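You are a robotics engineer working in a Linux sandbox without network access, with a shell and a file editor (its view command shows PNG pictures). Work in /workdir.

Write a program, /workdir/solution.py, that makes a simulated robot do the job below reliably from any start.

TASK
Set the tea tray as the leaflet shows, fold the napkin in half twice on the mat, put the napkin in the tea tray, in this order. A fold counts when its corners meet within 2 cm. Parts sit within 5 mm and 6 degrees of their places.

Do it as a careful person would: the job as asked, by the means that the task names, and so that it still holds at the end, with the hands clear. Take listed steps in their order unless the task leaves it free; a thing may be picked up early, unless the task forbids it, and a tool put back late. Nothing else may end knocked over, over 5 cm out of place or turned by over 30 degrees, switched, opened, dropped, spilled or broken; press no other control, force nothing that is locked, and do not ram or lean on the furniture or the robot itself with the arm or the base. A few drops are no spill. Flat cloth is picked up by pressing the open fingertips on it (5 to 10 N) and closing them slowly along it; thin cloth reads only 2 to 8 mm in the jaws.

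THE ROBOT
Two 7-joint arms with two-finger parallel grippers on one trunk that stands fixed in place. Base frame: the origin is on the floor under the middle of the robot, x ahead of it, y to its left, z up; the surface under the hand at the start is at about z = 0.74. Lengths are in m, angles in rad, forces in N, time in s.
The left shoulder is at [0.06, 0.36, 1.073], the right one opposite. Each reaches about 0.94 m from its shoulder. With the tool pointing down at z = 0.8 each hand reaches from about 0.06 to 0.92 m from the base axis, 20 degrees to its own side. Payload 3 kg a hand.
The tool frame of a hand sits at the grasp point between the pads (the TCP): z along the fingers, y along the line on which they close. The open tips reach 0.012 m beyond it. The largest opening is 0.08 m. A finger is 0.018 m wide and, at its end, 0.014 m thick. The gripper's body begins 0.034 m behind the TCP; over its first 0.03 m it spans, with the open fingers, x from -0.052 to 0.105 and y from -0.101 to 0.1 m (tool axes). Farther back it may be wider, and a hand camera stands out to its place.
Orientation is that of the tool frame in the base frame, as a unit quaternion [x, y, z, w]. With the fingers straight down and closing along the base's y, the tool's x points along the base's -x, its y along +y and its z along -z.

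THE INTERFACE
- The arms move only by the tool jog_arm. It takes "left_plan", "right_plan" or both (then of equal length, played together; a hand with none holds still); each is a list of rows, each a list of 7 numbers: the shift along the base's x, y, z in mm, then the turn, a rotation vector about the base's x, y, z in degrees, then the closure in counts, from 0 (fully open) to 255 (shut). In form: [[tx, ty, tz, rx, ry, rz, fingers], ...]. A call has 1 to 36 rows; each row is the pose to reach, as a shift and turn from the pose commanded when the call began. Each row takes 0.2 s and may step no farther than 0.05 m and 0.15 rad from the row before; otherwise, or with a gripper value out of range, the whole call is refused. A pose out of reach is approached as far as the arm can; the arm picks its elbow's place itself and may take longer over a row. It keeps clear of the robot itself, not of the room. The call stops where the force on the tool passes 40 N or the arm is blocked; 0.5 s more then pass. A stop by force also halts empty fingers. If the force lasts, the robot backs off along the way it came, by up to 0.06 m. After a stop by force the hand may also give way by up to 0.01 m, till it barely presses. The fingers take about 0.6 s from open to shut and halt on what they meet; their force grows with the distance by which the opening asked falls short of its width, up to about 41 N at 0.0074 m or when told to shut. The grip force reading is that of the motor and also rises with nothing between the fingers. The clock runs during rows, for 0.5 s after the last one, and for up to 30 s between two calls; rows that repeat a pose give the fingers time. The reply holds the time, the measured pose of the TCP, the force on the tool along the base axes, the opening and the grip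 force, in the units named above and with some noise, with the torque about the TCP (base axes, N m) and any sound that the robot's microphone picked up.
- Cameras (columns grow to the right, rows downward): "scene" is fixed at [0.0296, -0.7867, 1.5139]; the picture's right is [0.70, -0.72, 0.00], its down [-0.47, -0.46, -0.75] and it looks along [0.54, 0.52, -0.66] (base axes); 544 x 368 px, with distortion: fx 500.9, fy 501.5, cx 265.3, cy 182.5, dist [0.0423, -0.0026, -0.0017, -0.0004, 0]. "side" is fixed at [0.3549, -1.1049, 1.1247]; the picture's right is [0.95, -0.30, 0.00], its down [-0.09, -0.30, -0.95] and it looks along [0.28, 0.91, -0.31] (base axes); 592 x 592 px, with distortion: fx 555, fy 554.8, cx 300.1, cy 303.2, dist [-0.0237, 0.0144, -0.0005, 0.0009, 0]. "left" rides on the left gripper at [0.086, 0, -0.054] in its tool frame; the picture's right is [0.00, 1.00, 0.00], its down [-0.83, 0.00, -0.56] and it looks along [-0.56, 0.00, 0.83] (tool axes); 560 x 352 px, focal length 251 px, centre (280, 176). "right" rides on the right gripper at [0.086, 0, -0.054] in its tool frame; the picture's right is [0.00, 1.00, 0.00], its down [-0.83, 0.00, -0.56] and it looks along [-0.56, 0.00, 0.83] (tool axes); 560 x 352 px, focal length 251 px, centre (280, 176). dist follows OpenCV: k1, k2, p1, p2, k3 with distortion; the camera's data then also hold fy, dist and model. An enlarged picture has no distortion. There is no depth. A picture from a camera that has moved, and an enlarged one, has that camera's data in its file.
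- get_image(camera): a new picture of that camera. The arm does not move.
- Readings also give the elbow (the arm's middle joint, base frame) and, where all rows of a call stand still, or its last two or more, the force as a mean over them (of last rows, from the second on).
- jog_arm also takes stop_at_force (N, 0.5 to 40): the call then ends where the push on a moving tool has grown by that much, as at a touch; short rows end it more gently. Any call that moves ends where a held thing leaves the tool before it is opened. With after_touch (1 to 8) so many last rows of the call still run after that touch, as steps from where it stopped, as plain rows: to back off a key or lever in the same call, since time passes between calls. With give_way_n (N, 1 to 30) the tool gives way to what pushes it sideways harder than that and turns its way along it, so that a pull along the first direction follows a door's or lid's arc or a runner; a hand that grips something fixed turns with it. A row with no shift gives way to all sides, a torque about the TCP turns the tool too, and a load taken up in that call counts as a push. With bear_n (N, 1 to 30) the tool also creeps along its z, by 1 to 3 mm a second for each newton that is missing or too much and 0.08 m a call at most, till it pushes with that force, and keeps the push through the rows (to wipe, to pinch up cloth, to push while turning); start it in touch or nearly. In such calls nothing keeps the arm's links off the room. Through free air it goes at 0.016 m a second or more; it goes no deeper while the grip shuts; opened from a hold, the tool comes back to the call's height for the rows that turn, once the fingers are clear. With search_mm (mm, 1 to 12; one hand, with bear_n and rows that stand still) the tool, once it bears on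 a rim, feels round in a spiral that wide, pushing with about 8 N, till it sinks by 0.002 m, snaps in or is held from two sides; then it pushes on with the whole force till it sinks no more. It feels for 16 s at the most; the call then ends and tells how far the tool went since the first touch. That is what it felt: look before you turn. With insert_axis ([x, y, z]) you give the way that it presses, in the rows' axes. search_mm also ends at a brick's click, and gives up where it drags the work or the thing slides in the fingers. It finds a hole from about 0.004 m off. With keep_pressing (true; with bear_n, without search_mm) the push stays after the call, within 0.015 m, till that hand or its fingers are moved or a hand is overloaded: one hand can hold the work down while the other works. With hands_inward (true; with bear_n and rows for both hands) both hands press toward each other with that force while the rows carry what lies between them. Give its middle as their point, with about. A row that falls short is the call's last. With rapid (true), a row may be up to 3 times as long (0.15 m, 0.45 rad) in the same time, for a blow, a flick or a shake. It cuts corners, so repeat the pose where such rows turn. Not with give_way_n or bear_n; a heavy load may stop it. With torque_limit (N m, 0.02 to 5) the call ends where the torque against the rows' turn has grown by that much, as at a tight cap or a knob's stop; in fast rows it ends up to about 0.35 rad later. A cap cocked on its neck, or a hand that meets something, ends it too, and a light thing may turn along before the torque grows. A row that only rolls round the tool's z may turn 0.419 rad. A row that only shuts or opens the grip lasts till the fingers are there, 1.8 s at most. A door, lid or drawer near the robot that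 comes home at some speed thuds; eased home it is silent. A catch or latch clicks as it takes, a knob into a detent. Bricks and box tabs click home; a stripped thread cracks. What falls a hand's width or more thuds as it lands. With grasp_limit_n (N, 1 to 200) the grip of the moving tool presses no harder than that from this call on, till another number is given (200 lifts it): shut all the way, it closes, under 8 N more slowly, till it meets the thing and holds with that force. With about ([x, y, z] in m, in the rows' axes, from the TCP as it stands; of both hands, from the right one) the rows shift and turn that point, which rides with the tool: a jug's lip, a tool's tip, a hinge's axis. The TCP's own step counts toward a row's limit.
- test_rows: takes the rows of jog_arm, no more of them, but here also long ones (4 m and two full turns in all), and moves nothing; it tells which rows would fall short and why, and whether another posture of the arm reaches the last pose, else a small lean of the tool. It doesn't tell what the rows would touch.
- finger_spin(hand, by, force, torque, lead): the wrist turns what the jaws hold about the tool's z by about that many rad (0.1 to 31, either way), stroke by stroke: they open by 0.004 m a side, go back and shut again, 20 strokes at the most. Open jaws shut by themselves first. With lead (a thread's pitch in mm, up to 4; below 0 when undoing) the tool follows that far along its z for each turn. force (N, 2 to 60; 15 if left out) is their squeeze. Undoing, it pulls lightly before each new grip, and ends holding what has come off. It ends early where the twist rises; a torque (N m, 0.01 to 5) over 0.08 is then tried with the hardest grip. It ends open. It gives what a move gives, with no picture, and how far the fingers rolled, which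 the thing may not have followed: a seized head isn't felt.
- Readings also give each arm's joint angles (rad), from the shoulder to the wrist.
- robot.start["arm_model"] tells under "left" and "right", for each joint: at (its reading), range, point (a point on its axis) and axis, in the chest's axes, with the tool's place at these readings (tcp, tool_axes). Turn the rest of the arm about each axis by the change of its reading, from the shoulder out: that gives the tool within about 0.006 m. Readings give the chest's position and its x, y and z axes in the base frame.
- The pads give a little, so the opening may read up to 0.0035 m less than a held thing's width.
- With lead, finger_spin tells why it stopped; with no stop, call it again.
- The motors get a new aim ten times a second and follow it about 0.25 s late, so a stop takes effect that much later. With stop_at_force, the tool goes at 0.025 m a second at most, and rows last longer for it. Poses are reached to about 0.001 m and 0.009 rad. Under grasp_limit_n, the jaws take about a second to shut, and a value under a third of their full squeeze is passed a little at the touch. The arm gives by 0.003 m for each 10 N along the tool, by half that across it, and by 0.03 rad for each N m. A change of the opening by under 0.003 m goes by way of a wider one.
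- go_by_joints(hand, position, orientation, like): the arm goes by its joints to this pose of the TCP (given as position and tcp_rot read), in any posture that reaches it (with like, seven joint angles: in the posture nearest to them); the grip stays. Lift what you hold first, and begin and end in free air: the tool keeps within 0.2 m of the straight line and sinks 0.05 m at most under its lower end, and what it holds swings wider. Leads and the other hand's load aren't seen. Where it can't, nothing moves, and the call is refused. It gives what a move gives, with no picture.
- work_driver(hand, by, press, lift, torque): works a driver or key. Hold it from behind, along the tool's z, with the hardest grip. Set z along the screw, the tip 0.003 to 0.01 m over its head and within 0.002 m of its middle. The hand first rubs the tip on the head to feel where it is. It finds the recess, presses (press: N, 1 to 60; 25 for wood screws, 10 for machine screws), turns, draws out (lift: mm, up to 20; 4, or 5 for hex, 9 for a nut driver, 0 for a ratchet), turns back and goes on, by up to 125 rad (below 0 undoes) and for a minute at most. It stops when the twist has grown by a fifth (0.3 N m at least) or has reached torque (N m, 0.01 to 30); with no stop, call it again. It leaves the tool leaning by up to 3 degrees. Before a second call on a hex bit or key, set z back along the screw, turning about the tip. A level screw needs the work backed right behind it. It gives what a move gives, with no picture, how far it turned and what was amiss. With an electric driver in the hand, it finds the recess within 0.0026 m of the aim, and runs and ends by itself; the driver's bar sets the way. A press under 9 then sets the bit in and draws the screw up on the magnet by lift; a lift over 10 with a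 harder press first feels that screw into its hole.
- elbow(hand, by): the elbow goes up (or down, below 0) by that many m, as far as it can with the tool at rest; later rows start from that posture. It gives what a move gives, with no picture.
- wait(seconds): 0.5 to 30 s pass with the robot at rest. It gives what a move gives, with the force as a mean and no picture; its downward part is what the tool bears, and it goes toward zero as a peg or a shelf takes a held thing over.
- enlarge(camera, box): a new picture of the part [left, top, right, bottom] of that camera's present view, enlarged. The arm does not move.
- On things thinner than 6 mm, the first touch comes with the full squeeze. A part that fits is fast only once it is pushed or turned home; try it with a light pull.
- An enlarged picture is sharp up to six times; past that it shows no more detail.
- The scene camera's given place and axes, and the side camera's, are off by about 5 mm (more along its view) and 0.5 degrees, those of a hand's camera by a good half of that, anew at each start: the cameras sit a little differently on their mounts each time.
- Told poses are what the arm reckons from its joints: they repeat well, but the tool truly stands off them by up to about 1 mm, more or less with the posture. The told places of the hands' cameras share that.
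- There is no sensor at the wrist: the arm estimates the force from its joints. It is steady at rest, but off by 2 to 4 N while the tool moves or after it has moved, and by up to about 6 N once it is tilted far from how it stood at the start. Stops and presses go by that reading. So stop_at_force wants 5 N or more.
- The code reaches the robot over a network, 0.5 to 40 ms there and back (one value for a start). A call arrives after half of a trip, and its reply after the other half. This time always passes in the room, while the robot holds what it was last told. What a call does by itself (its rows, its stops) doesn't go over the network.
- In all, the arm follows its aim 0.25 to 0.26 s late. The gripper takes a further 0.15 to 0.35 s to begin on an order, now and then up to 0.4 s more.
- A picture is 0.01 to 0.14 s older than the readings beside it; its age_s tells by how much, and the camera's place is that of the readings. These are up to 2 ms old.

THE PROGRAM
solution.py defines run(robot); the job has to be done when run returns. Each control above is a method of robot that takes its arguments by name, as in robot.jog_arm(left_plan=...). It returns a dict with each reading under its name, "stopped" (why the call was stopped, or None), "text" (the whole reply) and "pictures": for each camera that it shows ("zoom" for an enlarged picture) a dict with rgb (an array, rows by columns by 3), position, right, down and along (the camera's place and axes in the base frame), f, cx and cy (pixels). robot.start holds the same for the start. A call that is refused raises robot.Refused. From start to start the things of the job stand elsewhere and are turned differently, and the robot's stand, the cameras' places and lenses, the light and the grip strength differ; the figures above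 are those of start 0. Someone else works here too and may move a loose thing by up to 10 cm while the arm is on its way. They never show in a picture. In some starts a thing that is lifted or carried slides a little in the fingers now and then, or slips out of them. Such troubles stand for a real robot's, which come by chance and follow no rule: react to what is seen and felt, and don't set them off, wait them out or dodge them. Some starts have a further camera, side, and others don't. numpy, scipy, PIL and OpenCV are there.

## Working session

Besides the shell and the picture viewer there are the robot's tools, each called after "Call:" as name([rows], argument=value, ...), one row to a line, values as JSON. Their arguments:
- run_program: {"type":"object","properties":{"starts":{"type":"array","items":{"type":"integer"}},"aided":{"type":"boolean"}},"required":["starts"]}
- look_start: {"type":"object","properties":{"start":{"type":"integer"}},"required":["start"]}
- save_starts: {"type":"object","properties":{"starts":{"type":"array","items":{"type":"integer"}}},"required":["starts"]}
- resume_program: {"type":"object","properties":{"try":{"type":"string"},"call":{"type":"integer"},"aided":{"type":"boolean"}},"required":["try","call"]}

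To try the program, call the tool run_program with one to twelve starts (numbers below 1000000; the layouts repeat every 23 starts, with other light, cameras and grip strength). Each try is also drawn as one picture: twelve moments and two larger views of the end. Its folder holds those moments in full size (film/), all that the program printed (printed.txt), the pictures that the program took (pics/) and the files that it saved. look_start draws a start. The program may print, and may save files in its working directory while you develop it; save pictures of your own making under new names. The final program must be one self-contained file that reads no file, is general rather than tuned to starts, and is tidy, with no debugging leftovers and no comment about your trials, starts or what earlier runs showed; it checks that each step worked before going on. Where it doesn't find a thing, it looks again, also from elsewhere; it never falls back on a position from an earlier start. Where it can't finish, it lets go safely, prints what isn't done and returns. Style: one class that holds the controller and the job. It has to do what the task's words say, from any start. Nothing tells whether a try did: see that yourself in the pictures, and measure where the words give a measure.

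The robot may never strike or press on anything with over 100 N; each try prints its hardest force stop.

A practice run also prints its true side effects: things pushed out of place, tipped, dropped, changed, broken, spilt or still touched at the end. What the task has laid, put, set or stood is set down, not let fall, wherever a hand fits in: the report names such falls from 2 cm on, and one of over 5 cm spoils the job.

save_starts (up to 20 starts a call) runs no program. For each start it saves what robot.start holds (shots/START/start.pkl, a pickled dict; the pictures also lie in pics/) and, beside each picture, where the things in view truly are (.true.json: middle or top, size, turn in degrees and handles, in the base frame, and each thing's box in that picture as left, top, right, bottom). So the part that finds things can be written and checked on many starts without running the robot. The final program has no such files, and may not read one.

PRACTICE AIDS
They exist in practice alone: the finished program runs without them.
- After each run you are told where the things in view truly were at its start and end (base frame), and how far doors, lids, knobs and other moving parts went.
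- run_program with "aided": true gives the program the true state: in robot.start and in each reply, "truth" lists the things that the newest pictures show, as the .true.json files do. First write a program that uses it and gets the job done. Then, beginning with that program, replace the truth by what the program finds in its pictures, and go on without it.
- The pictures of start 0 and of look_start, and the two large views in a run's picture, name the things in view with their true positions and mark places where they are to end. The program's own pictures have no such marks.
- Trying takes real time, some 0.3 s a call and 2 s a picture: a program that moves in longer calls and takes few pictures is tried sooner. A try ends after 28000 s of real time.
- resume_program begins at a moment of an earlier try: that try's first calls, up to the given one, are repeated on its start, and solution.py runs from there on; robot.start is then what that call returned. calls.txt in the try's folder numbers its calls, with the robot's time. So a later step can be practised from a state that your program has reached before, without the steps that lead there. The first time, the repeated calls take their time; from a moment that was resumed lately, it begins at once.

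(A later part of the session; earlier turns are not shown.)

```bash
cd /workdir; cat src/1_head.py src/2_motion.py
```

```text
"""Sets the tea tray, folds the napkin in half twice on the mat and lays it in the tray.

A pose is [x, y, z, yaw, lean x, lean y, opening] in metres, degrees and millimetres. The yaw points
away from the hand's camera, the fingers close across it, and the lean is the way they point.
Colours are log ratios (red/green, blue/green, brightness) measured against the table's wood.
"""
import itertools

import cv2
import numpy as np
from scipy import ndimage, optimize, signal
from scipy.spatial.transform import Rotation

HANDS = ("left", "right")
SIDE = {"left": 1, "right": -1}
OTHER = {"left": "right", "right": "left"}
UP = np.array([0.0, 0.0, 1.0])

SHOULDER = {hand: np.array([0.06, 0.36 * SIDE[hand], 1.073]) for hand in HANDS}
UPPER_ARM, FOREARM, TOOL_LENGTH, WRIST_OFFSET = 0.3266, 0.3928, 0.207, 0.088
CAMERA_PLACE = np.array([0.086, 0.0, -0.054])
CAMERA_AXES = np.array([[0, 1, 0], [-0.826, 0, -0.563], [-0.563, 0, 0.826]]).T
# Balls (x, y, z, radius) in tool axes that stand for one shut finger and for the rest of the hand.
FINGER_BALLS = np.array([[0, 0.007, 0.003, 0.010], [0, 0.014, -0.010, 0.012],
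                         [0, 0.024, -0.022, 0.015], [0, 0.038, -0.038, 0.018]])
HAND_BALLS = np.array([[0, y, -0.066, 0.032] for y in (-0.07, -0.035, 0, 0.035, 0.07)]
                      + [[-0.03, 0, -0.056, 0.022], [0.082, 0, -0.059, 0.025], [0.05, 0, -0.075, 0.03],
                         [0, 0, -0.13, 0.06], [0, 0, -0.19, 0.055], [0, 0, -0.245, 0.05]])
FINGERS = 2 * len(FINGER_BALLS)

TABLE_Z, MAT_Z, TRAY_FLOOR_Z, POCKET_RIM_Z, TRAY_RIM_Z = 0.740, 0.743, 0.746, 0.760, 0.762
LEAFLET_TOP_Z, LEAFLET_DEPTH, LEAFLET_SLOPE = 1.005, 0.195, np.radians(29)
MAT_HALF, TRAY_HALF = np.array([0.185, 0.25]), np.array([0.15, 0.14])
COMPARTMENT, COMPARTMENT_HALF = np.array([-0.038, 0.0]), np.array([0.105, 0.133])
NAPKIN, PLAID, CLOTH_Z, CELL = 0.33, 0.033, 0.745, 0.0015
MAT_COLOUR, PAPER_COLOUR = np.array([-0.28, 0.38]), np.array([-0.12, 0.22])
# The parts in the leaflet's order: radius, height and the pocket's place in the tray.
PARTS = {"tea caddy": (0.0275, 0.073, (0.107, 0.0986)),
         "sugar tin": (0.0255, 0.055, (0.107, 0.0335)),
         "milk powder tin": (0.0235, 0.051, (0.107, -0.0304)),
         "enamel cup": (0.0295, 0.062, (0.107, -0.0968))}
PART_COLOURS = dict(zip(PARTS, np.array([[-0.9, -0.1], [0.08, -1.4], [-0.12, 0.22], [1.1, 0.05]])))

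# The ways to lift the napkin and lay it down, each in a frame whose x is the way that it is drawn.
# holds: y and yaw of the hands; way: their x and height; covers: the cloth's x range and half width;
# then: the next way, with its grips (x, y, yaw); sweep: the fingers close toward the inner one.
PINCH_Z, TILTS = 0.758, (0, 11, 22, -12, -24, -32)
LAY = dict(opening=46, sweep=False, tilts=(TILTS, TILTS), flips=(0, 180), exact=True, press=False, leave=0.0, speed=0.08,
           thick=(0.0008, 0.0008), widen=-0.001)
ROUGH = dict(LAY, exact=False, speed=0.15, widen=1.0)
LAYS = {
    "rope": dict(ROUGH, holds=((0, 180),), way=((-0.43, 1.19), (-0.34, 1.08), (-0.04, 0.79), (0, 0.77)),
                 covers=(-0.43, 0.03, 0.07), then=("triangle", (0, 0, 180), (-0.39, 0, 0))),
    "triangle": dict(ROUGH, holds=((0.185, -90), (-0.185, 90)), way=((-0.27, 1.01), (-0.2, 0.94), (0, 0.77)),
                     covers=(-0.22, 0.01, 0.21), then=("sheet", (-0.19, 0, 0), (0, 0.185, -90))),
    "sheet": dict(ROUGH, holds=((0.125, -135), (-0.125, 135)), way=((-0.345, 1.08), (-0.29, 1.03), (-0.24, 0.99), (0, 0.77)),
                  press=True, covers=(-0.29, 0.03, 0.165), then=("first", (-0.13, 0.143, -90), (-0.13, -0.143, 90))),
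    "square": dict(ROUGH, holds=((0.138, -90), (-0.138, 90)), way=((-0.35, 1.08), (-0.3, 1.03), (-0.25, 0.99), (0, 0.77)),
                   press=True, opening=40, widen=0.006, covers=(-0.3, 0.025, 0.165), speed=0.12,
                   then=("first", (-0.14, 0.143, -90), (-0.14, -0.143, 90))),
    "first": dict(LAY, holds=((0.145, -90), (-0.145, 90)), way=((-0.26, 0.93), (-0.18, 0.87), (-0.05, 0.78), (0, 0.765)), opening=44,
                  covers=(-0.16, 0.01, 0.165), then=("second", (0, 0, 180), (-0.153, 0, 0))),
    "second": dict(LAY, holds=((0.079, -90), (-0.079, 90)), way=((-0.24, 0.94), (-0.18, 0.89), (-0.05, 0.785), (0, 0.77)),
                   covers=(-0.16, 0.01, 0.085), then=("carry", (-0.015, 0, 90)), opening=44, leave=0.012, speed=0.07,
                   tilts=((12, 4, -4, -12, 20), (21, 16)), flips=(0,), thick=(0.0008, 0.003)),
    "carry": dict(LAY, holds=((0, 90),), way=((-0.2, 0.99), (-0.2, 0.925), (-0.14, 0.875), (-0.04, 0.79), (0, 0.768)),
                  covers=(-0.145, 0.025, 0.085), then=None, opening=36, sweep=True, leave=0.018, speed=0.07),
}


def vec(*values):
    return np.array(values, float)


def length(v):
    return np.linalg.norm(v, axis=-1)


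def normed(v):
    return v / np.maximum(length(v), 1e-9)[..., None]


def unit(degrees):
    return np.stack([np.cos(np.radians(degrees)), np.sin(np.radians(degrees))], -1)


def heading(v):
    return np.degrees(np.arctan2(v[..., 1], v[..., 0]))


def wrap(value, centre=0.0, period=360.0):
    return (value - centre + period / 2) % period - period / 2 + centre


def axes(degrees):
    """Rows: the direction at that angle and the one a quarter turn to its left."""
    return np.array([unit(degrees), unit(degrees + 90)])


def at_height(xy, z):
    xy = np.asarray(xy, float)
    return np.concatenate([xy[..., :2], np.broadcast_to(z, xy.shape[:-1])[..., None]], -1)


def pose(xy, z, yaw=0.0, lean=(0.0, 0.0), opening=80.0):
    """One pose, or an array of them where the arguments are arrays."""
    xy, lean = np.asarray(xy, float), np.asarray(lean, float)
    return np.stack(np.broadcast_arrays(xy[..., 0], xy[..., 1], z, yaw, lean[..., 0], lean[..., 1], opening), -1)


def shifted(poses, xy=(0.0, 0.0), z=0.0, opening=None):
    result = poses + pose(xy, z, opening=0.0)
    if opening is not None:
        result[..., 6] = opening
    return result


def placed(frames, local):
    """Places (x, y, yaw) that are given in the frames (x, y, yaw), in the base frame."""
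    frames, local = np.asarray(frames, float), np.asarray(local, float)
    xy = frames[..., :2] + local[..., :1] * unit(frames[..., 2]) + local[..., 1:2] * unit(frames[..., 2] + 90)
    return at_height(xy, frames[..., 2] + local[..., 2])


def pick_along(values, index):
    """From the last axis but one of the values, the entries that the index names."""
    return np.take_along_axis(values, index[..., None, None], -2)[..., 0, :]


def grid(*ranges):
    """Every combination of the given values, as one flat array for each of them."""
    return [g.ravel() for g in np.meshgrid(*ranges, indexing="ij")]


class TeaTrayJob:
    """The controller of both arms and their cameras, and the job that they do."""

    def __init__(self, robot):
        self.robot = robot
        self.now = dict(robot.start)
        self.aim = {hand: pose((0, 0), 0) for hand in HANDS}
        self.load = {hand: None for hand in HANDS}
        self.mount = {hand: np.zeros(6) for hand in HANDS}
        self.wood = {}
        self.table = self.mat = self.mat_half = self.leaflet = self.tray = self.wall = self.tray_hand = None
        self.parts = {}
        self.napkin = np.zeros((0, 2))
        for hand in HANDS:
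            self.aim[hand] = self.measured(hand)

    # ---------------------------------------------------------------- moving

    def call(self, control, **arguments):
        reply = getattr(self.robot, control)(**arguments)
        self.now.update(reply)
        return reply

    @staticmethod
    def tilt(poses):
        return Rotation.from_rotvec(np.stack([poses[..., 5], -poses[..., 4], 0 * poses[..., 4]], -1), degrees=True)

    def turn(self, poses):
        spin = Rotation.from_rotvec(poses[..., 3, None] * UP, degrees=True)
        return self.tilt(poses) * spin * Rotation.from_quat([0, 1, 0, 0])

    def measured(self, hand):
        x, _, z = Rotation.from_quat(self.now[hand + "_tcp_rot"]).as_matrix().T
        place = self.now[hand + "_position"]
        result = pose(place, place[2], 0, normed(z[:2]) * np.degrees(np.arccos(min(1, -z[2]))), self.aim[hand][6])
        result[3] = wrap(heading(-self.tilt(result).inv().apply(x)), self.aim[hand][3])
        return result

    def width(self, hand):
        return self.now[hand + "_gripper_width"]

    @staticmethod
    def rows(start, ways, speed, spin=36.0):
        """Cuts the ways of the hands into rows of 0.2 s; all hands pass their n-th pose together."""
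        keys = {hand: np.array([start[hand], *way]) for hand, way in ways.items()}
        steps = np.diff(list(keys.values()), axis=1)
        lasts = np.maximum(length(steps[..., :3]) / speed, length(steps[..., 3:6]) / spin).max(0)
        times = np.r_[0, np.cumsum(np.maximum(lasts, 0.1))]
        count = int(np.ceil(times[-1] / 0.2))
        moments = np.arange(1, count + 1) / count * times[-1]
        return {hand: np.array([np.interp(moments, times, column) for column in key.T]).T for hand, key in keys.items()}

    def play(self, rows, **options):
        """Plays rows of poses; returns why they were stopped, or None."""
        count = len(next(iter(rows.values())))
        for first in range(0, count, 36):
            plans = {}
            for hand, poses in rows.items():
                poses = poses[first:first + 36]
                step = poses[0] - self.measured(hand)
                if length(step[:3]) > 0.049 or length(step[3:6]) > 8.4:
                    self.aim.update({hand: self.measured(hand) for hand in rows})
                    return "the arm fell short"
                turns = self.turn(poses) * Rotation.from_quat(self.now[hand + "_tcp_rot"]).inv()
                plans[hand + "_plan"] = np.c_[1000 * (poses[:, :3] - self.now[hand + "_position"]),
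                                              turns.as_rotvec(degrees=True),
                                              np.round(255 * (1 - np.clip(poses[:, 6], 0, 80) / 80))].tolist()
                self.aim[hand] = poses[-1].copy()
            stopped = self.call("jog_arm", **plans, **options)["stopped"]
            for hand in rows:
                actual = self.measured(hand)
                miss = actual - self.aim[hand]
                if stopped or "bear_n" in options or length(miss[:3]) > 0.004 or length(miss[3:6]) > 1.2:
                    self.aim[hand] = actual
            if stopped:
                return stopped
        return None

    def move(self, ways, speed=0.21, **options):
        return self.play(self.rows(self.aim, ways, speed), **options)

    def set_fingers(self, openings, **options):
        self.play({hand: np.array([shifted(self.measured(hand), opening=opening)] * 2)
                   for hand, opening in openings.items()}, **options)

    def touch(self, hand, lowest, force=6.0):
        """Lowers the hand till it meets something; tells whether it did."""
        goal = shifted(self.aim[hand], z=lowest - self.aim[hand][2])
        return bool(self.move({hand: [goal]}, 0.018, stop_at_force=force))

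    def rise(self, hands, by=0.08):
        self.move({hand: [self.within_reach(hand, shifted(self.aim[hand], z=by))] for hand in hands}, 0.12)

    # ---------------------------------------------------------------- keeping clear

    def arm(self, hand, poses):
        """The arm at each of the poses: centres and radii of its balls, and how far its joints are from their ends."""
        tool = self.turn(poses).as_matrix()
        local = np.tile(np.r_[FINGER_BALLS, FINGER_BALLS, HAND_BALLS], (len(poses), 1, 1))
        local[:, :FINGERS, 1] += np.maximum(poses[:, 6:] / 2000, PARTS[self.load[hand]][0] if self.load[hand] else 0)
        local[:, :FINGERS // 2, 1] *= -1
        centres = poses[:, None, :3] + local[..., :3] @ tool.transpose(0, 2, 1)

        along = tool[:, :, 2]
        flange = poses[:, :3] - TOOL_LENGTH * along
        forearm = normed((flange - SHOULDER[hand]) * [1, 1, 0])
        for _ in range(3):
            outward = normed(forearm - along * (forearm * along).sum(1, keepdims=True))
            wrist = flange - WRIST_OFFSET * outward
            span = wrist - SHOULDER[hand]
            reach, level = length(span), normed(span * [1, 1, 0])
            opened = np.clip((UPPER_ARM ** 2 + reach ** 2 - FOREARM ** 2) / (2 * UPPER_ARM * reach), -1, 1)
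            raised = (np.arcsin(span[:, 2] / reach) + np.arccos(opened))[:, None]
            elbow = SHOULDER[hand] + UPPER_ARM * (level * np.cos(raised) + UP * np.sin(raised))
            slope = np.arctan2((wrist - elbow)[:, 2], ((wrist - elbow) * level).sum(1)) - np.radians(12.1)
            forearm = level * np.cos(slope)[:, None] + UP * np.sin(slope)[:, None]
        across, swing = np.cross(UP, level), np.maximum(0.088, 0.056 - 0.55 * UPPER_ARM * np.cos(raised))
        links = [elbow + share * (wrist - elbow) + side * half * across for side in (-1, 1)
                 for share, half in ((0, swing), (0.33, 0.06), (0.66, 0.035), (1, 0.035))]
        links += [(elbow + SHOULDER[hand]) / 2] + [elbow - 0.02 * UP + side * 0.05 * across for side in (-1, 1)]

        twist = SIDE[hand] * (poses[:, 3] - heading(self.tilt(poses).inv().apply(outward)))
        bend = np.degrees(np.arccos(np.clip((forearm * along).sum(1), -1, 1)))
        inward = np.degrees(slope - np.arctan2(along[:, 2], (along * level).sum(1)))
        angles = np.minimum.reduce([twist + 203, 113 - twist, bend - 9, inward + 3])
        joints = np.minimum.reduce([0.712 - reach, reach - 0.215, 0.002 * angles])
        radii = np.r_[local[0, :, 3], np.full(len(links), 0.062)]
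        return np.concatenate([centres, np.stack(links, 1)], 1), radii, joints

    @staticmethod
    def outside(*distances):
        """Distance from a body, given the distances beyond its faces, which meet at right angles."""
        distances = np.array(np.broadcast_arrays(*distances))
        return np.sqrt((np.maximum(distances, 0) ** 2).sum(0)) + np.minimum(distances.max(0), 0)

    def room(self, points, skip=()):
        """Distance of the points from the wall, the leaflet, the tray and the parts."""
        gaps = [np.full(points.shape[:-1], 1.0)]
        if self.wall is not None:
            gaps.append(abs(self.wall) - np.sign(self.wall) * points[..., 1])
        if self.leaflet is not None:
            front, side = np.moveaxis((points[..., :2] - self.leaflet[:2]) @ axes(self.leaflet[2]).T, -1, 0)
            face = front * np.cos(LEAFLET_SLOPE) + (points[..., 2] - TABLE_Z) * np.sin(LEAFLET_SLOPE)
            section = np.maximum.reduce([face, -front - LEAFLET_DEPTH, points[..., 2] - LEAFLET_TOP_Z])
            gaps.append(self.outside(section, abs(side) - self.leaflet[3]) - 0.004)
        if self.tray is not None and "tray" not in skip:
            local = (points[..., :2] - self.tray[:2]) @ axes(self.tray[2]).T
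            beyond, hollow = abs(local) - TRAY_HALF, (COMPARTMENT_HALF - abs(local - COMPARTMENT)).min(-1)
            gaps.append(np.maximum(self.outside(beyond[..., 0], beyond[..., 1], points[..., 2] - TRAY_RIM_Z), hollow))
        for name, foot in self.parts.items():
            if name not in skip and name not in self.load.values():
                radius, height, _ = PARTS[name]
                gaps.append(self.outside(length(points[..., :2] - foot[:2]) - radius, points[..., 2] - foot[2] - height))
        return np.min(gaps, 0)

    def slack(self, poses, skip=(), apart=0.0):
        """For poses of one hand or of both, the least room that is left, in metres; below zero they can't be taken."""
        gaps, balls = [], []
        for hand, own in poses.items():
            centres, radii, joints = self.arm(hand, own.reshape(-1, 7))
            floor = (centres[:, FINGERS:, 2] - radii[FINGERS:]).min(1) - MAT_Z
            gaps += [joints, floor + 0.008, (self.room(centres, skip) - radii).min(1)]
            balls.append((centres.astype(np.float32), radii + np.interp(radii, (0.032, 0.05, 0.06, 0.062), (0, 0.015, 0.015, 0.025))))
        if len(balls) == 2:
            (a, a_radii), (b, b_radii) = balls
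            squares = (a * a).sum(2)[:, :, None] + (b * b).sum(2)[:, None] - 2 * a @ b.transpose(0, 2, 1)
            gaps.append((np.sqrt(np.maximum(squares, 0)) - a_radii[:, None] - b_radii).min((1, 2)) - apart)
        shape = max((own.shape[:-1] for own in poses.values()), key=np.prod)
        return np.min(np.broadcast_arrays(*gaps), 0).reshape(shape)

    def within_reach(self, hand, wanted):
        """The pose, moved toward the shoulder or away from it as far as the arm needs."""
        inward = normed(SHOULDER[hand][:2] - wanted[:2])
        steps = np.linspace(-0.12, 0.12, 25)
        options = shifted(wanted, steps[:, None] * inward)
        return options[np.argmax(np.minimum(self.arm(hand, options)[2], 0.008) - 0.1 * abs(steps))]

    def rest(self, hand):
        """Where an idle hand waits; near the wall it is farther ahead, since the drawn-back elbow swings out."""
        ahead = np.interp(self.wall * SIDE[hand], (0.55, 0.64), (0.55, 0.47)) if self.wall * SIDE[hand] > 0 else 0.47
        return pose((ahead, 0.33 * SIDE[hand]), 1.12, -45 * SIDE[hand], opening=self.aim[hand][6])

    def travel(self, goals, speed=0.21, low=0.85, skip=()):
        """Takes the hands to their goals by the quickest clear way, going sideways no lower than `low`."""
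        def arch(hand, height, by_rest):
            start, goal = self.aim[hand], goals[hand]
            if length(goal[:2] - start[:2]) < 0.015 and abs(goal[3] - start[3]) < 10 and height == low:
                return [start, (start + goal) / 2, goal, goal]
            ends = [self.within_reach(hand, shifted(end, z=height - end[2])) if end[2] < height else end
                    for end in (start, goal)]
            middle = self.rest(hand) if by_rest else self.within_reach(hand, (ends[0] + ends[1]) / 2)
            return [ends[0], middle, ends[1], goal]

        orders = [[list(goals)]] + ([[[hand], [OTHER[hand]]] for hand in HANDS] if len(goals) == 2 else [])
        ends = {hand: np.array([self.aim[hand], goals.get(hand, self.aim[hand])]) for hand in HANDS}
        wanted = min(0.02, self.slack(ends, skip).min() - 0.002)
        options = []
        for by_rest, height, order in itertools.product((False, True), (low, 0.92, 1.0, 1.07, 1.15), orders):
            place, least, count = dict(self.aim), 1.0, 0
            stages = [{hand: arch(hand, max(height, low), by_rest) for hand in group} for group in order]
            for ways in stages:
                rows = self.rows(place, ways, 0.1, 25)
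                least = min(least, self.slack({**place, **rows}, skip).min())
                count += len(next(iter(rows.values())))
                place.update({hand: way[-1] for hand, way in ways.items()})
            options.append((count + 6000 * max(0, wanted - least), least, stages))
            if least >= wanted:
                break
        _, least, stages = min(options, key=lambda option: option[0])
        if least < min(wanted, 0) - 0.006:
            idle = [hand for hand in HANDS if hand not in goals and self.aim[hand][6] > 0]
            if not idle:
                raise RuntimeError("there is no clear way for the arms")
            return self.travel({**goals, idle[0]: self.rest(idle[0])}, speed, low, skip)
        for ways in stages:
            stopped = self.move(ways, speed)
            if stopped:
                return stopped
        for hand in goals:
            self.untwist(hand)
        return None

    def untwist(self, hand):
        """Brings the elbow of a raised and empty arm back up where the first and third joints have wound apart."""
        joints = vec(*self.now[hand + "_joint angles"])
        if abs(joints[2]) > 0.4 and self.aim[hand][2] > 1.0 and self.aim[hand][6] > 0:
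            like = joints * [0, 1, 0, 1, 0, 1, 1]
            like[0] = np.radians(heading(self.aim[hand] - np.r_[SHOULDER[hand], np.zeros(4)]))
            try:
                self.call("go_by_joints", hand=hand, position=self.now[hand + "_position"],
                          orientation=self.now[hand + "_tcp_rot"], like=like.tolist())
            except self.robot.Refused:
                self.call("elbow", hand=hand, by=0.1)
```

```bash
cd /workdir; cat src/3_see.py src/4_survey.py
```

```text
    # ---------------------------------------------------------------- pictures

    def picture(self, hand, around=None):
        """A picture of that hand's camera, enlarged to the points `around` if there are any."""
        tool = Rotation.from_quat(self.now[hand + "_tcp_rot"]).as_matrix()
        box = None
        if around is not None:
            nominal = dict(hand=hand, tool=tool, position=self.now[hand + "_position"] + tool @ CAMERA_PLACE,
                           axes=tool @ CAMERA_AXES, f=251.0, centre=vec(280, 176))
            pixels = self.pixels(nominal, np.reshape(around, (-1, 3)))
            box = np.r_[np.maximum(pixels.min(0), 0), np.minimum(pixels.max(0), [560, 352])].astype(int)
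        if box is None or min(box[2:] - box[:2]) < 30:
            raw = self.call("get_image", camera=hand)["pictures"][hand]
        else:
            raw = self.call("enlarge", camera=hand, box=box.tolist())["pictures"]["zoom"]
        return self.develop(hand, raw)

    def develop(self, hand, raw):
        rgb = np.asarray(raw["rgb"], np.float32)
        logs = np.log(cv2.GaussianBlur(rgb, (0, 0), 0.9) + 4)
        colour = np.dstack([logs[..., 0] - logs[..., 1], logs[..., 2] - logs[..., 1], logs[..., 1]])
        if hand not in self.wood:
            woody = colour[(abs(colour[..., 0] - 0.18) < 0.16) & (abs(colour[..., 1] + 0.47) < 0.25)]
            self.wood[hand] = np.median(woody[woody[:, 2] > np.percentile(woody[:, 2], 40)], 0)
        picture = dict(hand=hand, tool=Rotation.from_quat(self.now[hand + "_tcp_rot"]).as_matrix(),
                       position=vec(*raw["position"]), axes=np.array([raw["right"], raw["down"], raw["along"]]).T,
                       f=raw["f"], centre=vec(raw["cx"], raw["cy"]), rgb=rgb, colour=colour - self.wood[hand])
        balls = []
        for side in HANDS:
            place = shifted(self.measured(side), opening=1000 * self.width(side))
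            centres, radii, _ = self.arm(side, place[None])
            count = FINGERS if side == hand else None
            balls.append(np.c_[centres[0], np.minimum(1.5 * radii, radii + 0.015)][:count])
            if self.load[side]:
                radius, height, _ = PARTS[self.load[side]]
                balls.append([[*(place[:3] - UP * drop), 1.45 * radius] for drop in (0, height - 0.025)])
        picture["clear"] = ~self.hidden(picture, np.concatenate(balls))
        return picture

    def hidden(self, picture, balls):
        """The pixels that the balls (x, y, z, radius) cover."""
        height, width = picture["rgb"].shape[:2]
        origin, rays = self.rays(picture, np.stack(np.meshgrid(np.arange(2, width, 4), np.arange(2, height, 4)), -1))
        offsets = balls[:, :3] - origin
        depths = normed(rays) @ offsets.T
        covered = (depths > 0) & (length(offsets) ** 2 - depths ** 2 < balls[:, 3] ** 2)
        return cv2.resize(covered.any(-1).astype(np.uint8), (width, height), interpolation=cv2.INTER_NEAREST) > 0

    def camera(self, picture):
        """The camera's place and axes, corrected for how it sits on its mount."""
        mount, tool = self.mount[picture["hand"]], picture["tool"]
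        return picture["position"] + tool @ mount[:3], Rotation.from_rotvec(tool @ mount[3:]).as_matrix() @ picture["axes"]

    def pixels(self, picture, points):
        origin, frame = self.camera(picture)
        local = (points - origin) @ frame
        return local[..., :2] / np.maximum(local[..., 2:], 1e-3) * picture["f"] + picture["centre"]

    def rays(self, picture, pixels):
        origin, frame = self.camera(picture)
        return origin, at_height((pixels - picture["centre"]) / picture["f"], 1.0) @ frame.T

    def on_plane(self, picture, pixels, z):
        origin, rays = self.rays(picture, pixels)
        return origin[:2] + rays[..., :2] * ((z - origin[2]) / np.minimum(rays[..., 2], -1e-3))[..., None]

    def sample(self, picture, layer, points):
        """The layer's values where the points (rows by columns) show; NaN where they are out of sight."""
        pixels = (self.pixels(picture, points) - 0.5).astype(np.float32)
        values = cv2.remap(layer.astype(np.float32), pixels, None, cv2.INTER_LINEAR, borderMode=cv2.BORDER_REPLICATE)
        values[cv2.remap(picture["clear"].astype(np.uint8), pixels, None, cv2.INTER_NEAREST) == 0] = np.nan
        return values

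    @staticmethod
    def plane(centre, half, step, z, angle=0.0):
        """A level grid of points; its first index runs along `angle`."""
        offsets = np.stack(np.meshgrid(*[np.arange(-h, h + step / 2, step) for h in half], indexing="ij"), -1)
        return at_height(centre[:2] + offsets @ axes(angle), z)

    @staticmethod
    def blobs(mask, least=1):
        """The connected parts of a mask, the largest first."""
        count, labels, stats, _ = cv2.connectedComponentsWithStats(mask.astype(np.uint8))
        order = 1 + np.argsort(-stats[1:count, cv2.CC_STAT_AREA])
        return [labels == label for label in order if stats[label, cv2.CC_STAT_AREA] >= least]

    @staticmethod
    def morph(mask, operation, radius):
        disc = cv2.getStructuringElement(cv2.MORPH_ELLIPSE, (2 * int(radius) + 1,) * 2)
        return cv2.morphologyEx(mask.astype(np.uint8), operation, disc) > 0

    @staticmethod
    def outline(place, half, count=40):
        """Points along the sides of a rectangle at place (x, y, yaw), and their outward normals."""
        frame, along = axes(place[2]), np.linspace(-0.93, 0.93, count)[:, None]
        sides = [(sign * frame[i], half[i], half[1 - i] * frame[1 - i]) for i in (0, 1) for sign in (1, -1)]
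        return (np.concatenate([place[:2] + distance * normal + along * side for normal, distance, side in sides]),
                np.repeat([side[0] for side in sides], count, 0))

    def viewpoint(self, hand, target, cover, height, other):
        """A pose from which the hand's camera looks down on the target from about that height and sees the `cover`."""
        yaw, lean, aside = grid(np.arange(-210, 211, 15), (-30, -22, -12, 0), np.linspace(-0.4, 0.4, 9))
        skew = np.degrees(np.arctan(aside)) - 23 - lean
        poses = pose((0, 0), 0, yaw, lean[:, None] * unit(yaw))
        eye, tool = at_height(target[:2] - (aside * height)[:, None] * unit(yaw), TABLE_Z + height), self.turn(poses)
        poses[:, :3] = eye - tool.apply(CAMERA_PLACE)
        local = (cover - eye[:, None]) @ (tool.as_matrix() @ CAMERA_AXES)
        right, down = abs(local[..., 0]) / local[..., 2], local[..., 1] / local[..., 2]
        unseen = np.maximum.reduce([right - 1.08, abs(down) - 0.68, np.minimum(-down - 0.33, right - 0.3), 0 * down])
        cost = (4 * np.maximum(0.025 - self.slack({hand: poses, OTHER[hand]: other}), 0) + 0.012 * (aside / 0.2) ** 2
                + 0.0001 * (skew ** 2 + abs(yaw - self.aim[hand][3])) + 0.03 * length(poses[:, :3] - self.aim[hand][:3])
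                + unseen.max(1))
        return cost.min(), poses[np.argmin(cost)]

    def view(self, hands, target, cover, height, enlarged=True):
        """Looks down on the target and the points round it with the hand that suits best; the other steps aside."""
        options, cover = [], at_height(cover, MAT_Z)
        for hand in hands:
            other = OTHER[hand]
            aside = {other: self.rest(other)} if length(self.aim[other][:2] - target[:2]) < 0.42 else {}
            if aside and length(aside[other][:2] - target[:2]) < 0.42:
                aside[other][2] += 0.08
            cost, goal = self.viewpoint(hand, target, cover, height, aside.get(other, self.aim[other]))
            options.append((cost, hand, {hand: shifted(goal, opening=0 if self.load[hand] else 80), **aside}))
        _, hand, goals = min(options, key=lambda option: option[0])
        self.travel(goals)
        return self.picture(hand, cover if enlarged else None)
    # ---------------------------------------------------------------- finding the things

    def survey(self):
        """Finds the mat, the table, the leaflet, the tray and the parts, and how the hand cameras sit."""
        def look(place, z, yaw, lean):
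            self.move({hand: [pose(place * vec(1, SIDE[hand]), z, -yaw * SIDE[hand], lean)] for hand in HANDS})
            return [self.picture(hand) for hand in HANDS]

        self.move({hand: [shifted(self.aim[hand], z=max(0, 1.1 - self.aim[hand][2]))] for hand in HANDS})
        pictures = look((0.46, 0.30), 1.2, 0, (-12, 0)) + look((0.58, 0.28), 1.17, 0, (0, 0))
        self.find_table(pictures)
        ahead = np.clip(self.mat[0], 0.5, 0.68)
        pictures += look((ahead, 0.19), 1.1, 90, (0, 0)) + look((ahead + 0.03, 0.2), 1.07, 170, (15, 0))
        self.calibrate(pictures)
        self.find_leaflet(pictures)
        self.find_loose_things(pictures)

    def overhead(self, pictures, points):
        """The colours at the points, one layer for each picture."""
        return np.array([self.sample(picture, picture["colour"], points) for picture in pictures])

    @staticmethod
    def share(found, colours):
        """In how large a share of the pictures that show a point it passed the test."""
        return found.sum(0) / np.maximum(np.isfinite(colours[..., 0]).sum(0), 1)

    def find_table(self, pictures):
        points = self.plane(vec(0.7, 0), (0.55, 0.9), 0.004, TABLE_Z)
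        colours = self.overhead(pictures, points)
        wood = self.morph(self.share(length(colours[..., :2]) < 0.09, colours) > 0.4, cv2.MORPH_OPEN, 2)
        if not wood.any():
            raise RuntimeError("the table was not found")
        self.table = np.percentile(points[wood][:, :2], (0.2, 99.8), axis=0)
        inside = ((points[..., :2] > self.table[0]) & (points[..., :2] < self.table[1])).all(-1)
        blue = self.share(length(colours[..., :2] - MAT_COLOUR) < 0.11, colours) > 0.5
        mats = self.blobs(self.morph(blue & inside, cv2.MORPH_OPEN, 2), 2000)
        if not mats:
            raise RuntimeError("the mat was not found")
        centre, size, angle = cv2.minAreaRect(points[mats[0]][:, :2].astype(np.float32))
        turns = round(angle / 90)
        self.mat, self.mat_half = vec(*centre, angle - 90 * turns), np.roll(size, turns) / 2 + 0.002
        near_end = self.table[np.argmin(abs(self.table[:, 1] - self.mat[1])), 1]
        self.wall = near_end + 0.025 * np.sign(near_end)

    def calibrate(self, pictures):
        """Fits the mat and both camera mounts so that the mat's edges agree in all pictures."""
        def adopt(values):
            self.mat, self.mat_half = values[:3], values[3:5]
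            self.mount = dict(zip(HANDS, values[5:].reshape(2, 6)))
            return self.outline(self.mat, self.mat_half)

        def misses(values):
            points, normals = adopt(values)
            parts = [values[5:] / np.tile([0.003] * 3 + [0.005] * 3, 2), (self.mat_half - MAT_HALF) / 0.0002]
            for picture, good, pixels, z in edges:
                seen = self.on_plane(picture, pixels, z)
                distance = length(at_height(seen, z) - picture["position"])
                parts.append(((seen - points[good]) * normals[good]).sum(1) / (0.002 * distance))
            return np.concatenate(parts)

        values = np.r_[self.mat, self.mat_half, np.zeros(12)]
        for reach in (0.018, 0.007):
            points, normals = adopt(values)
            offsets, edges = np.linspace(-reach, reach, 61), []
            for picture in pictures:
                z = np.where(((picture["position"][:2] - points) * normals).sum(1) > 0, TABLE_Z, MAT_Z)
                lines = at_height(points[:, None] + offsets[:, None] * normals[:, None], z[:, None])
                colour = self.sample(picture, picture["colour"][..., :2], lines)
                good = (length(colour[:, :8].mean(1) - MAT_COLOUR) < 0.13) & (length(colour[:, -8:].mean(1)) < 0.1)
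                light = np.nan_to_num(self.sample(picture, picture["rgb"][..., 0] ** 2.2, lines))[good]
                rising = ndimage.gaussian_filter1d(light, 3, order=1, mode="nearest")
                weights = np.maximum(rising - 0.5 * rising.max(1, keepdims=True), 0) + 1e-9
                found = points[good] + (weights @ offsets / weights.sum(1))[:, None] * normals[good]
                edges.append((picture, good, self.pixels(picture, at_height(found, z[good])), z[good]))
            scale = np.r_[0.001, 0.001, 0.1, np.full(14, 0.001)]
            values = optimize.least_squares(misses, values, loss="soft_l1", x_scale=scale).x
        adopt(values)

    def find_leaflet(self, pictures):
        """The middle of the leaflet's foot, the way that it faces and its half width."""
        points = self.plane(self.table.mean(0), (self.table[1] - self.table[0]) / 2 - 0.01, 0.003, TABLE_Z)
        colours = self.overhead(pictures, points)
        bare = (length(colours[..., :2]) < 0.1) | (length(colours[..., :2] - MAT_COLOUR) < 0.11)
        paper = (length(colours[..., :2] - PAPER_COLOUR) < 0.1) & (colours[..., 2] > -0.6)
        off_mat = (abs((points[..., :2] - self.mat[:2]) @ axes(self.mat[2]).T) > self.mat_half).any(-1)
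        sheet = (self.share(paper, colours) > 0.3) & (self.share(bare, colours) < 0.26) & off_mat
        sheets = self.blobs(self.morph(self.morph(sheet, cv2.MORPH_CLOSE, 2), cv2.MORPH_OPEN, 2), 600)
        if not sheets:
            raise RuntimeError("the leaflet was not found")
        hull = cv2.convexHull(points[sheets[0]][:, :2].astype(np.float32))[:, 0].astype(float)
        facing = heading(self.mat[:2] - hull.mean(0))
        angles = 180 * round(facing / 180) + np.arange(-30, 30, 0.5)
        cloud = points[sheets[0]][:, :2]
        fronts = cloud @ unit(angles).T
        foot = fronts > np.percentile(fronts, 99.7, axis=0) - 0.012
        best = np.argmax(foot.sum(0))
        frame = axes(angles[best])
        ends = np.percentile(cloud[foot[:, best]] @ frame[1], (0, 100))
        middle = vec(np.percentile(fronts[:, best], 99.7) + 0.002, ends.mean()) @ frame
        self.leaflet = vec(*middle, angles[best], max(0.21, np.diff(ends)[0] / 2))

    def leaflet_pixels(self, picture):
        """The pixels that the leaflet covers."""
        back = (LEAFLET_TOP_Z - TABLE_Z) * np.tan(LEAFLET_SLOPE)
        section = [(0.004, TABLE_Z), (0.01 - back, LEAFLET_TOP_Z + 0.005), (-0.02 - back, LEAFLET_TOP_Z + 0.005),
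                   (-LEAFLET_DEPTH, TABLE_Z)]
        corners = np.array([at_height(self.leaflet[:2] + vec(front, side * (self.leaflet[3] + 0.008)) @ axes(self.leaflet[2]), z)
                            for front, z in section for side in (-1, 1)])
        shares = np.linspace(0, 1, 12)[:, None, None, None]
        points = (shares * corners[:, None] + (1 - shares) * corners).reshape(-1, 3)
        origin, frame = self.camera(picture)
        points = points[(points - origin) @ frame[:, 2] > 0.02]
        mask = np.zeros(picture["clear"].shape, np.uint8)
        if len(points):
            cv2.fillConvexPoly(mask, cv2.convexHull(self.pixels(picture, points).astype(np.int32)), 1)
        return mask > 0

    def find_loose_things(self, pictures):
        if not self.find_tray(pictures):
            raise RuntimeError("the tray was not found")
        self.tray_hand = "left" if self.tray[1] > 0 else "right"
        for name in [name for name in PARTS if not self.seated(name)]:
            sightings = list(filter(None, (self.find_part(picture, name) for picture in pictures)))
            self.parts.pop(name, None)
            if sightings:
                places = np.array([foot for _, foot in sightings])
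                agree = length(places[:, None] - places) < 0.015
                best = np.argmax(agree @ [score for score, _ in sightings])
                self.parts[name] = np.median(places[agree[best]], 0)
        points = self.plane(self.mat, self.mat_half + 0.1, 0.004, MAT_Z + 0.01)
        seen = np.array([self.sample(picture, self.napkin_pixels(picture), points) for picture in pictures])
        cloth = self.blobs(self.share(seen > 0.5, seen[..., None]) > 0.55)
        if cloth:
            self.napkin = points[cloth[0]][::5, :2]

    def napkin_pixels(self, picture):
        """The pixels that show the napkin: its red checks and the white between them."""
        red, blue, light = np.moveaxis(picture["colour"].astype(np.float32), -1, 0)
        scale = picture["f"] / (picture["position"][2] - MAT_Z)
        checks = (red > 0.55) & (blue > 0.08) & ~self.leaflet_pixels(picture)
        near = self.morph(checks, cv2.MORPH_DILATE, np.ceil(0.016 * scale))
        weight, level = (cv2.GaussianBlur(checks * layer, (0, 0), 0.008 * scale) for layer in (1.0, red + light))
        bright = red + light > level / (weight + 1e-6) - 0.3
        cloth = checks | (near & bright & (blue > 0.13) & (red - 0.5 * blue > -0.37))
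        return self.morph(self.morph(cloth, cv2.MORPH_CLOSE, np.ceil(0.002 * scale)), cv2.MORPH_OPEN, np.ceil(0.002 * scale))

    def find_tray(self, pictures):
        """Looks for the tray anywhere on the table."""
        step = 0.005
        points = self.plane(self.table.mean(0), (self.table[1] - self.table[0]) / 2 + 0.05, step, POCKET_RIM_Z)
        colours = self.overhead(pictures, points)
        red, blue = colours[..., 0], colours[..., 1]
        brown = (red > -0.03) & (red < 0.45) & (blue > -0.5) & ((red + blue > 0.11) | (red > 0.15))
        evidence = self.share(brown, colours) - 0.4 * np.isfinite(red).any(0)
        offsets = self.plane(vec(0, 0), (0.22, 0.22), step, 0)[..., :2]
        guesses = []
        for angle in range(0, 90, 4):
            shape = (abs(offsets @ axes(angle).T) < TRAY_HALF.mean()).all(-1)
            scores = signal.fftconvolve(evidence, shape, "same")
            guesses.append((scores.max(), *points.reshape(-1, 3)[scores.argmax(), :2], angle))
        guess = vec(*max(guesses)[1:])
        nearest = sorted(pictures, key=lambda p: -np.isfinite(self.sample(p, p["clear"], self.plane(guess, TRAY_HALF, 0.02, TABLE_Z))).sum()
                         / length(p["position"] - at_height(guess, TABLE_Z)) ** 0.5)
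        fits = [self.fit_tray(nearest[0], guess + vec(0, 0, turn), 0.024, 6) for turn in (0, 90, 180, 270)]
        score, place = max(fits, key=lambda fit: fit[0])
        if score > 0.3:
            self.place_tray(place)
        return score > 0.3

    def place_tray(self, place):
        """Takes the tray's new place; the parts in its pockets go with it."""
        inside = [name for name in PARTS if self.seated(name)]
        self.tray = place
        self.parts.update({name: at_height(self.pocket(name), TRAY_FLOOR_Z) for name in inside})

    def fit_tray(self, picture, guess, reach, swing):
        """Lays the tray's rim and pockets on the picture's edges; returns how well they fit, and where."""
        rim, rim_normals = self.outline(vec(0, 0, 0), TRAY_HALF - 0.0005, 20)
        ring = unit(np.arange(0, 360, 12))
        points = np.concatenate([rim] + [pocket + (radius + 0.0017) * ring for radius, _, pocket in PARTS.values()]
                                + [np.c_[np.full(20, 0.0695), np.linspace(-0.125, 0.125, 20)]])
        normals = np.concatenate([rim_normals] + [ring] * len(PARTS) + [np.tile([1.0, 0.0], (20, 1))])
        z = np.where(np.arange(len(points)) < len(rim), TRAY_RIM_Z, POCKET_RIM_Z)
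        standing = [[*(foot + UP * share * PARTS[name][1]), 1.25 * PARTS[name][0]] for name, foot in self.parts.items()
                    for share in (0.3, 0.8) if name not in self.load.values()]
        if standing:
            picture = dict(picture, clear=picture["clear"] & ~self.hidden(picture, np.array(standing)))
        scale = picture["f"] / length(picture["position"] - at_height(guess, TABLE_Z))

        def scores(places, light, gap):
            cos, sin = unit(places[:, 2]).T[..., None]
            sides = [np.stack([places[:, :1] + x * cos - y * sin, places[:, 1:2] + x * sin + y * cos], -1)
                     for x, y in ((points + gap * normals).T, (points - gap * normals).T)]
            outer, inner = (self.sample(picture, light, at_height(side, z)) for side in sides)
            steps = np.tanh(abs(outer - inner) / 0.15)
            return np.nansum(steps, 1) / np.maximum(np.isfinite(steps).sum(1), 60)

        best = guess
        for blur, reach, swing in ((0.0015, reach, swing), (0.001, 0.004, 1.5), (0.0006, 0.0012, 0.4)):
            light = cv2.GaussianBlur(np.log(picture["rgb"].mean(2) + 4), (0, 0), max(0.6, blur * scale))
            shifts = np.linspace(-reach, reach, 2 * max(4, int(reach / 0.002)) + 1)
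            places = best + np.stack(grid(shifts, shifts, np.linspace(-swing, swing, 2 * max(4, int(swing)) + 1)), -1)
            found = scores(places, light, max(1.5 * blur, 0.8 / scale))
            best = places[np.argmax(found)]
        return found.max(), best

    def pocket(self, name):
        return self.tray[:2] + vec(*PARTS[name][2]) @ axes(self.tray[2])

    @staticmethod
    def part_pixels(picture, name):
        """The pixels that have the part's colour, and those that may be it with a sheen on it."""
        red, blue, _ = np.moveaxis(picture["colour"], -1, 0)
        own = {"tea caddy": (red < -0.4) & (blue < 0.13),
               "sugar tin": (blue < -0.21) & (abs(red) < 0.2),
               "milk powder tin": (abs(red + 0.12) < 0.1) & (abs(blue - 0.245) < 0.115),
               "enamel cup": red > 0.25}[name]
        offsets, towards = picture["colour"][..., :2] - PAPER_COLOUR, PART_COLOURS[name] - PAPER_COLOUR
        shares = np.clip(offsets @ towards / (towards @ towards + 1e-6), 0, 1)
        return own, own | (length(offsets - shares[..., None] * towards) < 0.12)

    def find_part(self, picture, name, near=None, reach=0.14):
        """Where the picture shows that part standing upright, found by its round top: (score, foot) or None."""
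        radius, height, _ = PARTS[name]
        own, shiny = self.part_pixels(picture, name)
        printed = self.leaflet_pixels(picture)
        if name in self.parts:
            printed &= ~self.hidden(picture, np.array([[*(self.parts[name] + UP * height), radius + 0.01]]))
        points = self.plane(self.table.mean(0), (self.table[1] - self.table[0]) / 2 + 0.03, 0.0025, MAT_Z + height)
        spans = length(self.plane(vec(0, 0), (0.025, 0.025), 0.0025, 0))
        disc = (spans < radius - 0.0045) & (spans >= (0.018 if name == "enamel cup" else 0))

        def filled(mask, drop):
            found = self.sample(picture, mask & ~printed, points - UP * drop)
            seen, inside = (cv2.filter2D(np.float32(layer), -1, disc / disc.sum()) for layer in (found >= 0, found > 0.5))
            return inside / np.maximum(seen, 0.75)

        coloured = np.maximum(filled(own, 0), filled(own, 0.6 * height))
        likely, matt = filled(own, 0) > 0.86, name in ("tea caddy", "sugar tin")
        if matt or reach < 0.02:
            likely |= (filled(shiny, 0) > 0.7) & (coloured > 0.25)
        if near is not None:
            likely &= length(points[..., :2] - near[:2]) < reach
        if not likely.any():
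            return None
        scale = picture["f"] / (picture["position"][2] - MAT_Z - height)
        logs = cv2.GaussianBlur(np.log(picture["rgb"] + 4), (0, 0), max(0.6, 0.0006 * scale))
        ring, gap = unit(np.arange(0, 360, 7.5)), max(0.001, 1 / scale)

        def scores(circles, z):
            outer, inner, around = (at_height(circles[:, None, :2] + (circles[:, None, 2:] + by) * ring, z)
                                    for by in (gap, -gap, 0.006))
            steps = np.tanh(abs(self.sample(picture, logs, outer) - self.sample(picture, logs, inner)).max(-1) / 0.25)
            behind = normed(circles[:, :2] - picture["position"][:2]) @ ring.T > 0.1
            spill = np.nan_to_num(self.sample(picture, own, around)) * behind
            facing = np.clip((normed(picture["position"] - inner)[..., :2] * ring).sum(-1) / 0.3 - 0.3, 0, 1)
            bare = facing * np.nan_to_num(1 - self.sample(picture, own, inner - UP * 0.5 * height))
            return np.nansum(steps - 0.7 * spill - 0.9 * matt * bare, 1) / np.maximum(np.isfinite(steps).sum(1), 40)

        some = slice(None, None, 1 + likely.sum() // 20000)
        circles = at_height(points[likely][some], radius - 0.0007)
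        best = circles[np.argmax(scores(circles, MAT_Z + height) + 0.15 * coloured[likely][some])]
        floor = self.ground(best[:2])
        for span in (0.006, 0.0012):
            shifts = np.linspace(-span, span, 13)
            circles = best + np.stack(grid(shifts, shifts, np.linspace(-0.001, 0.001, 5)), -1)
            found = scores(circles, floor + height)
            best = circles[np.argmax(found)]
        return (found.max(), at_height(best, floor)) if found.max() > 0.4 else None

    def ground(self, xy):
        """The height on which a part stands at that place."""
        if self.tray is not None and (abs((xy - self.tray[:2]) @ axes(self.tray[2]).T) < TRAY_HALF).all():
            return TRAY_FLOOR_Z
        return MAT_Z if (abs((xy - self.mat[:2]) @ axes(self.mat[2]).T) < self.mat_half).all() else TABLE_Z
```

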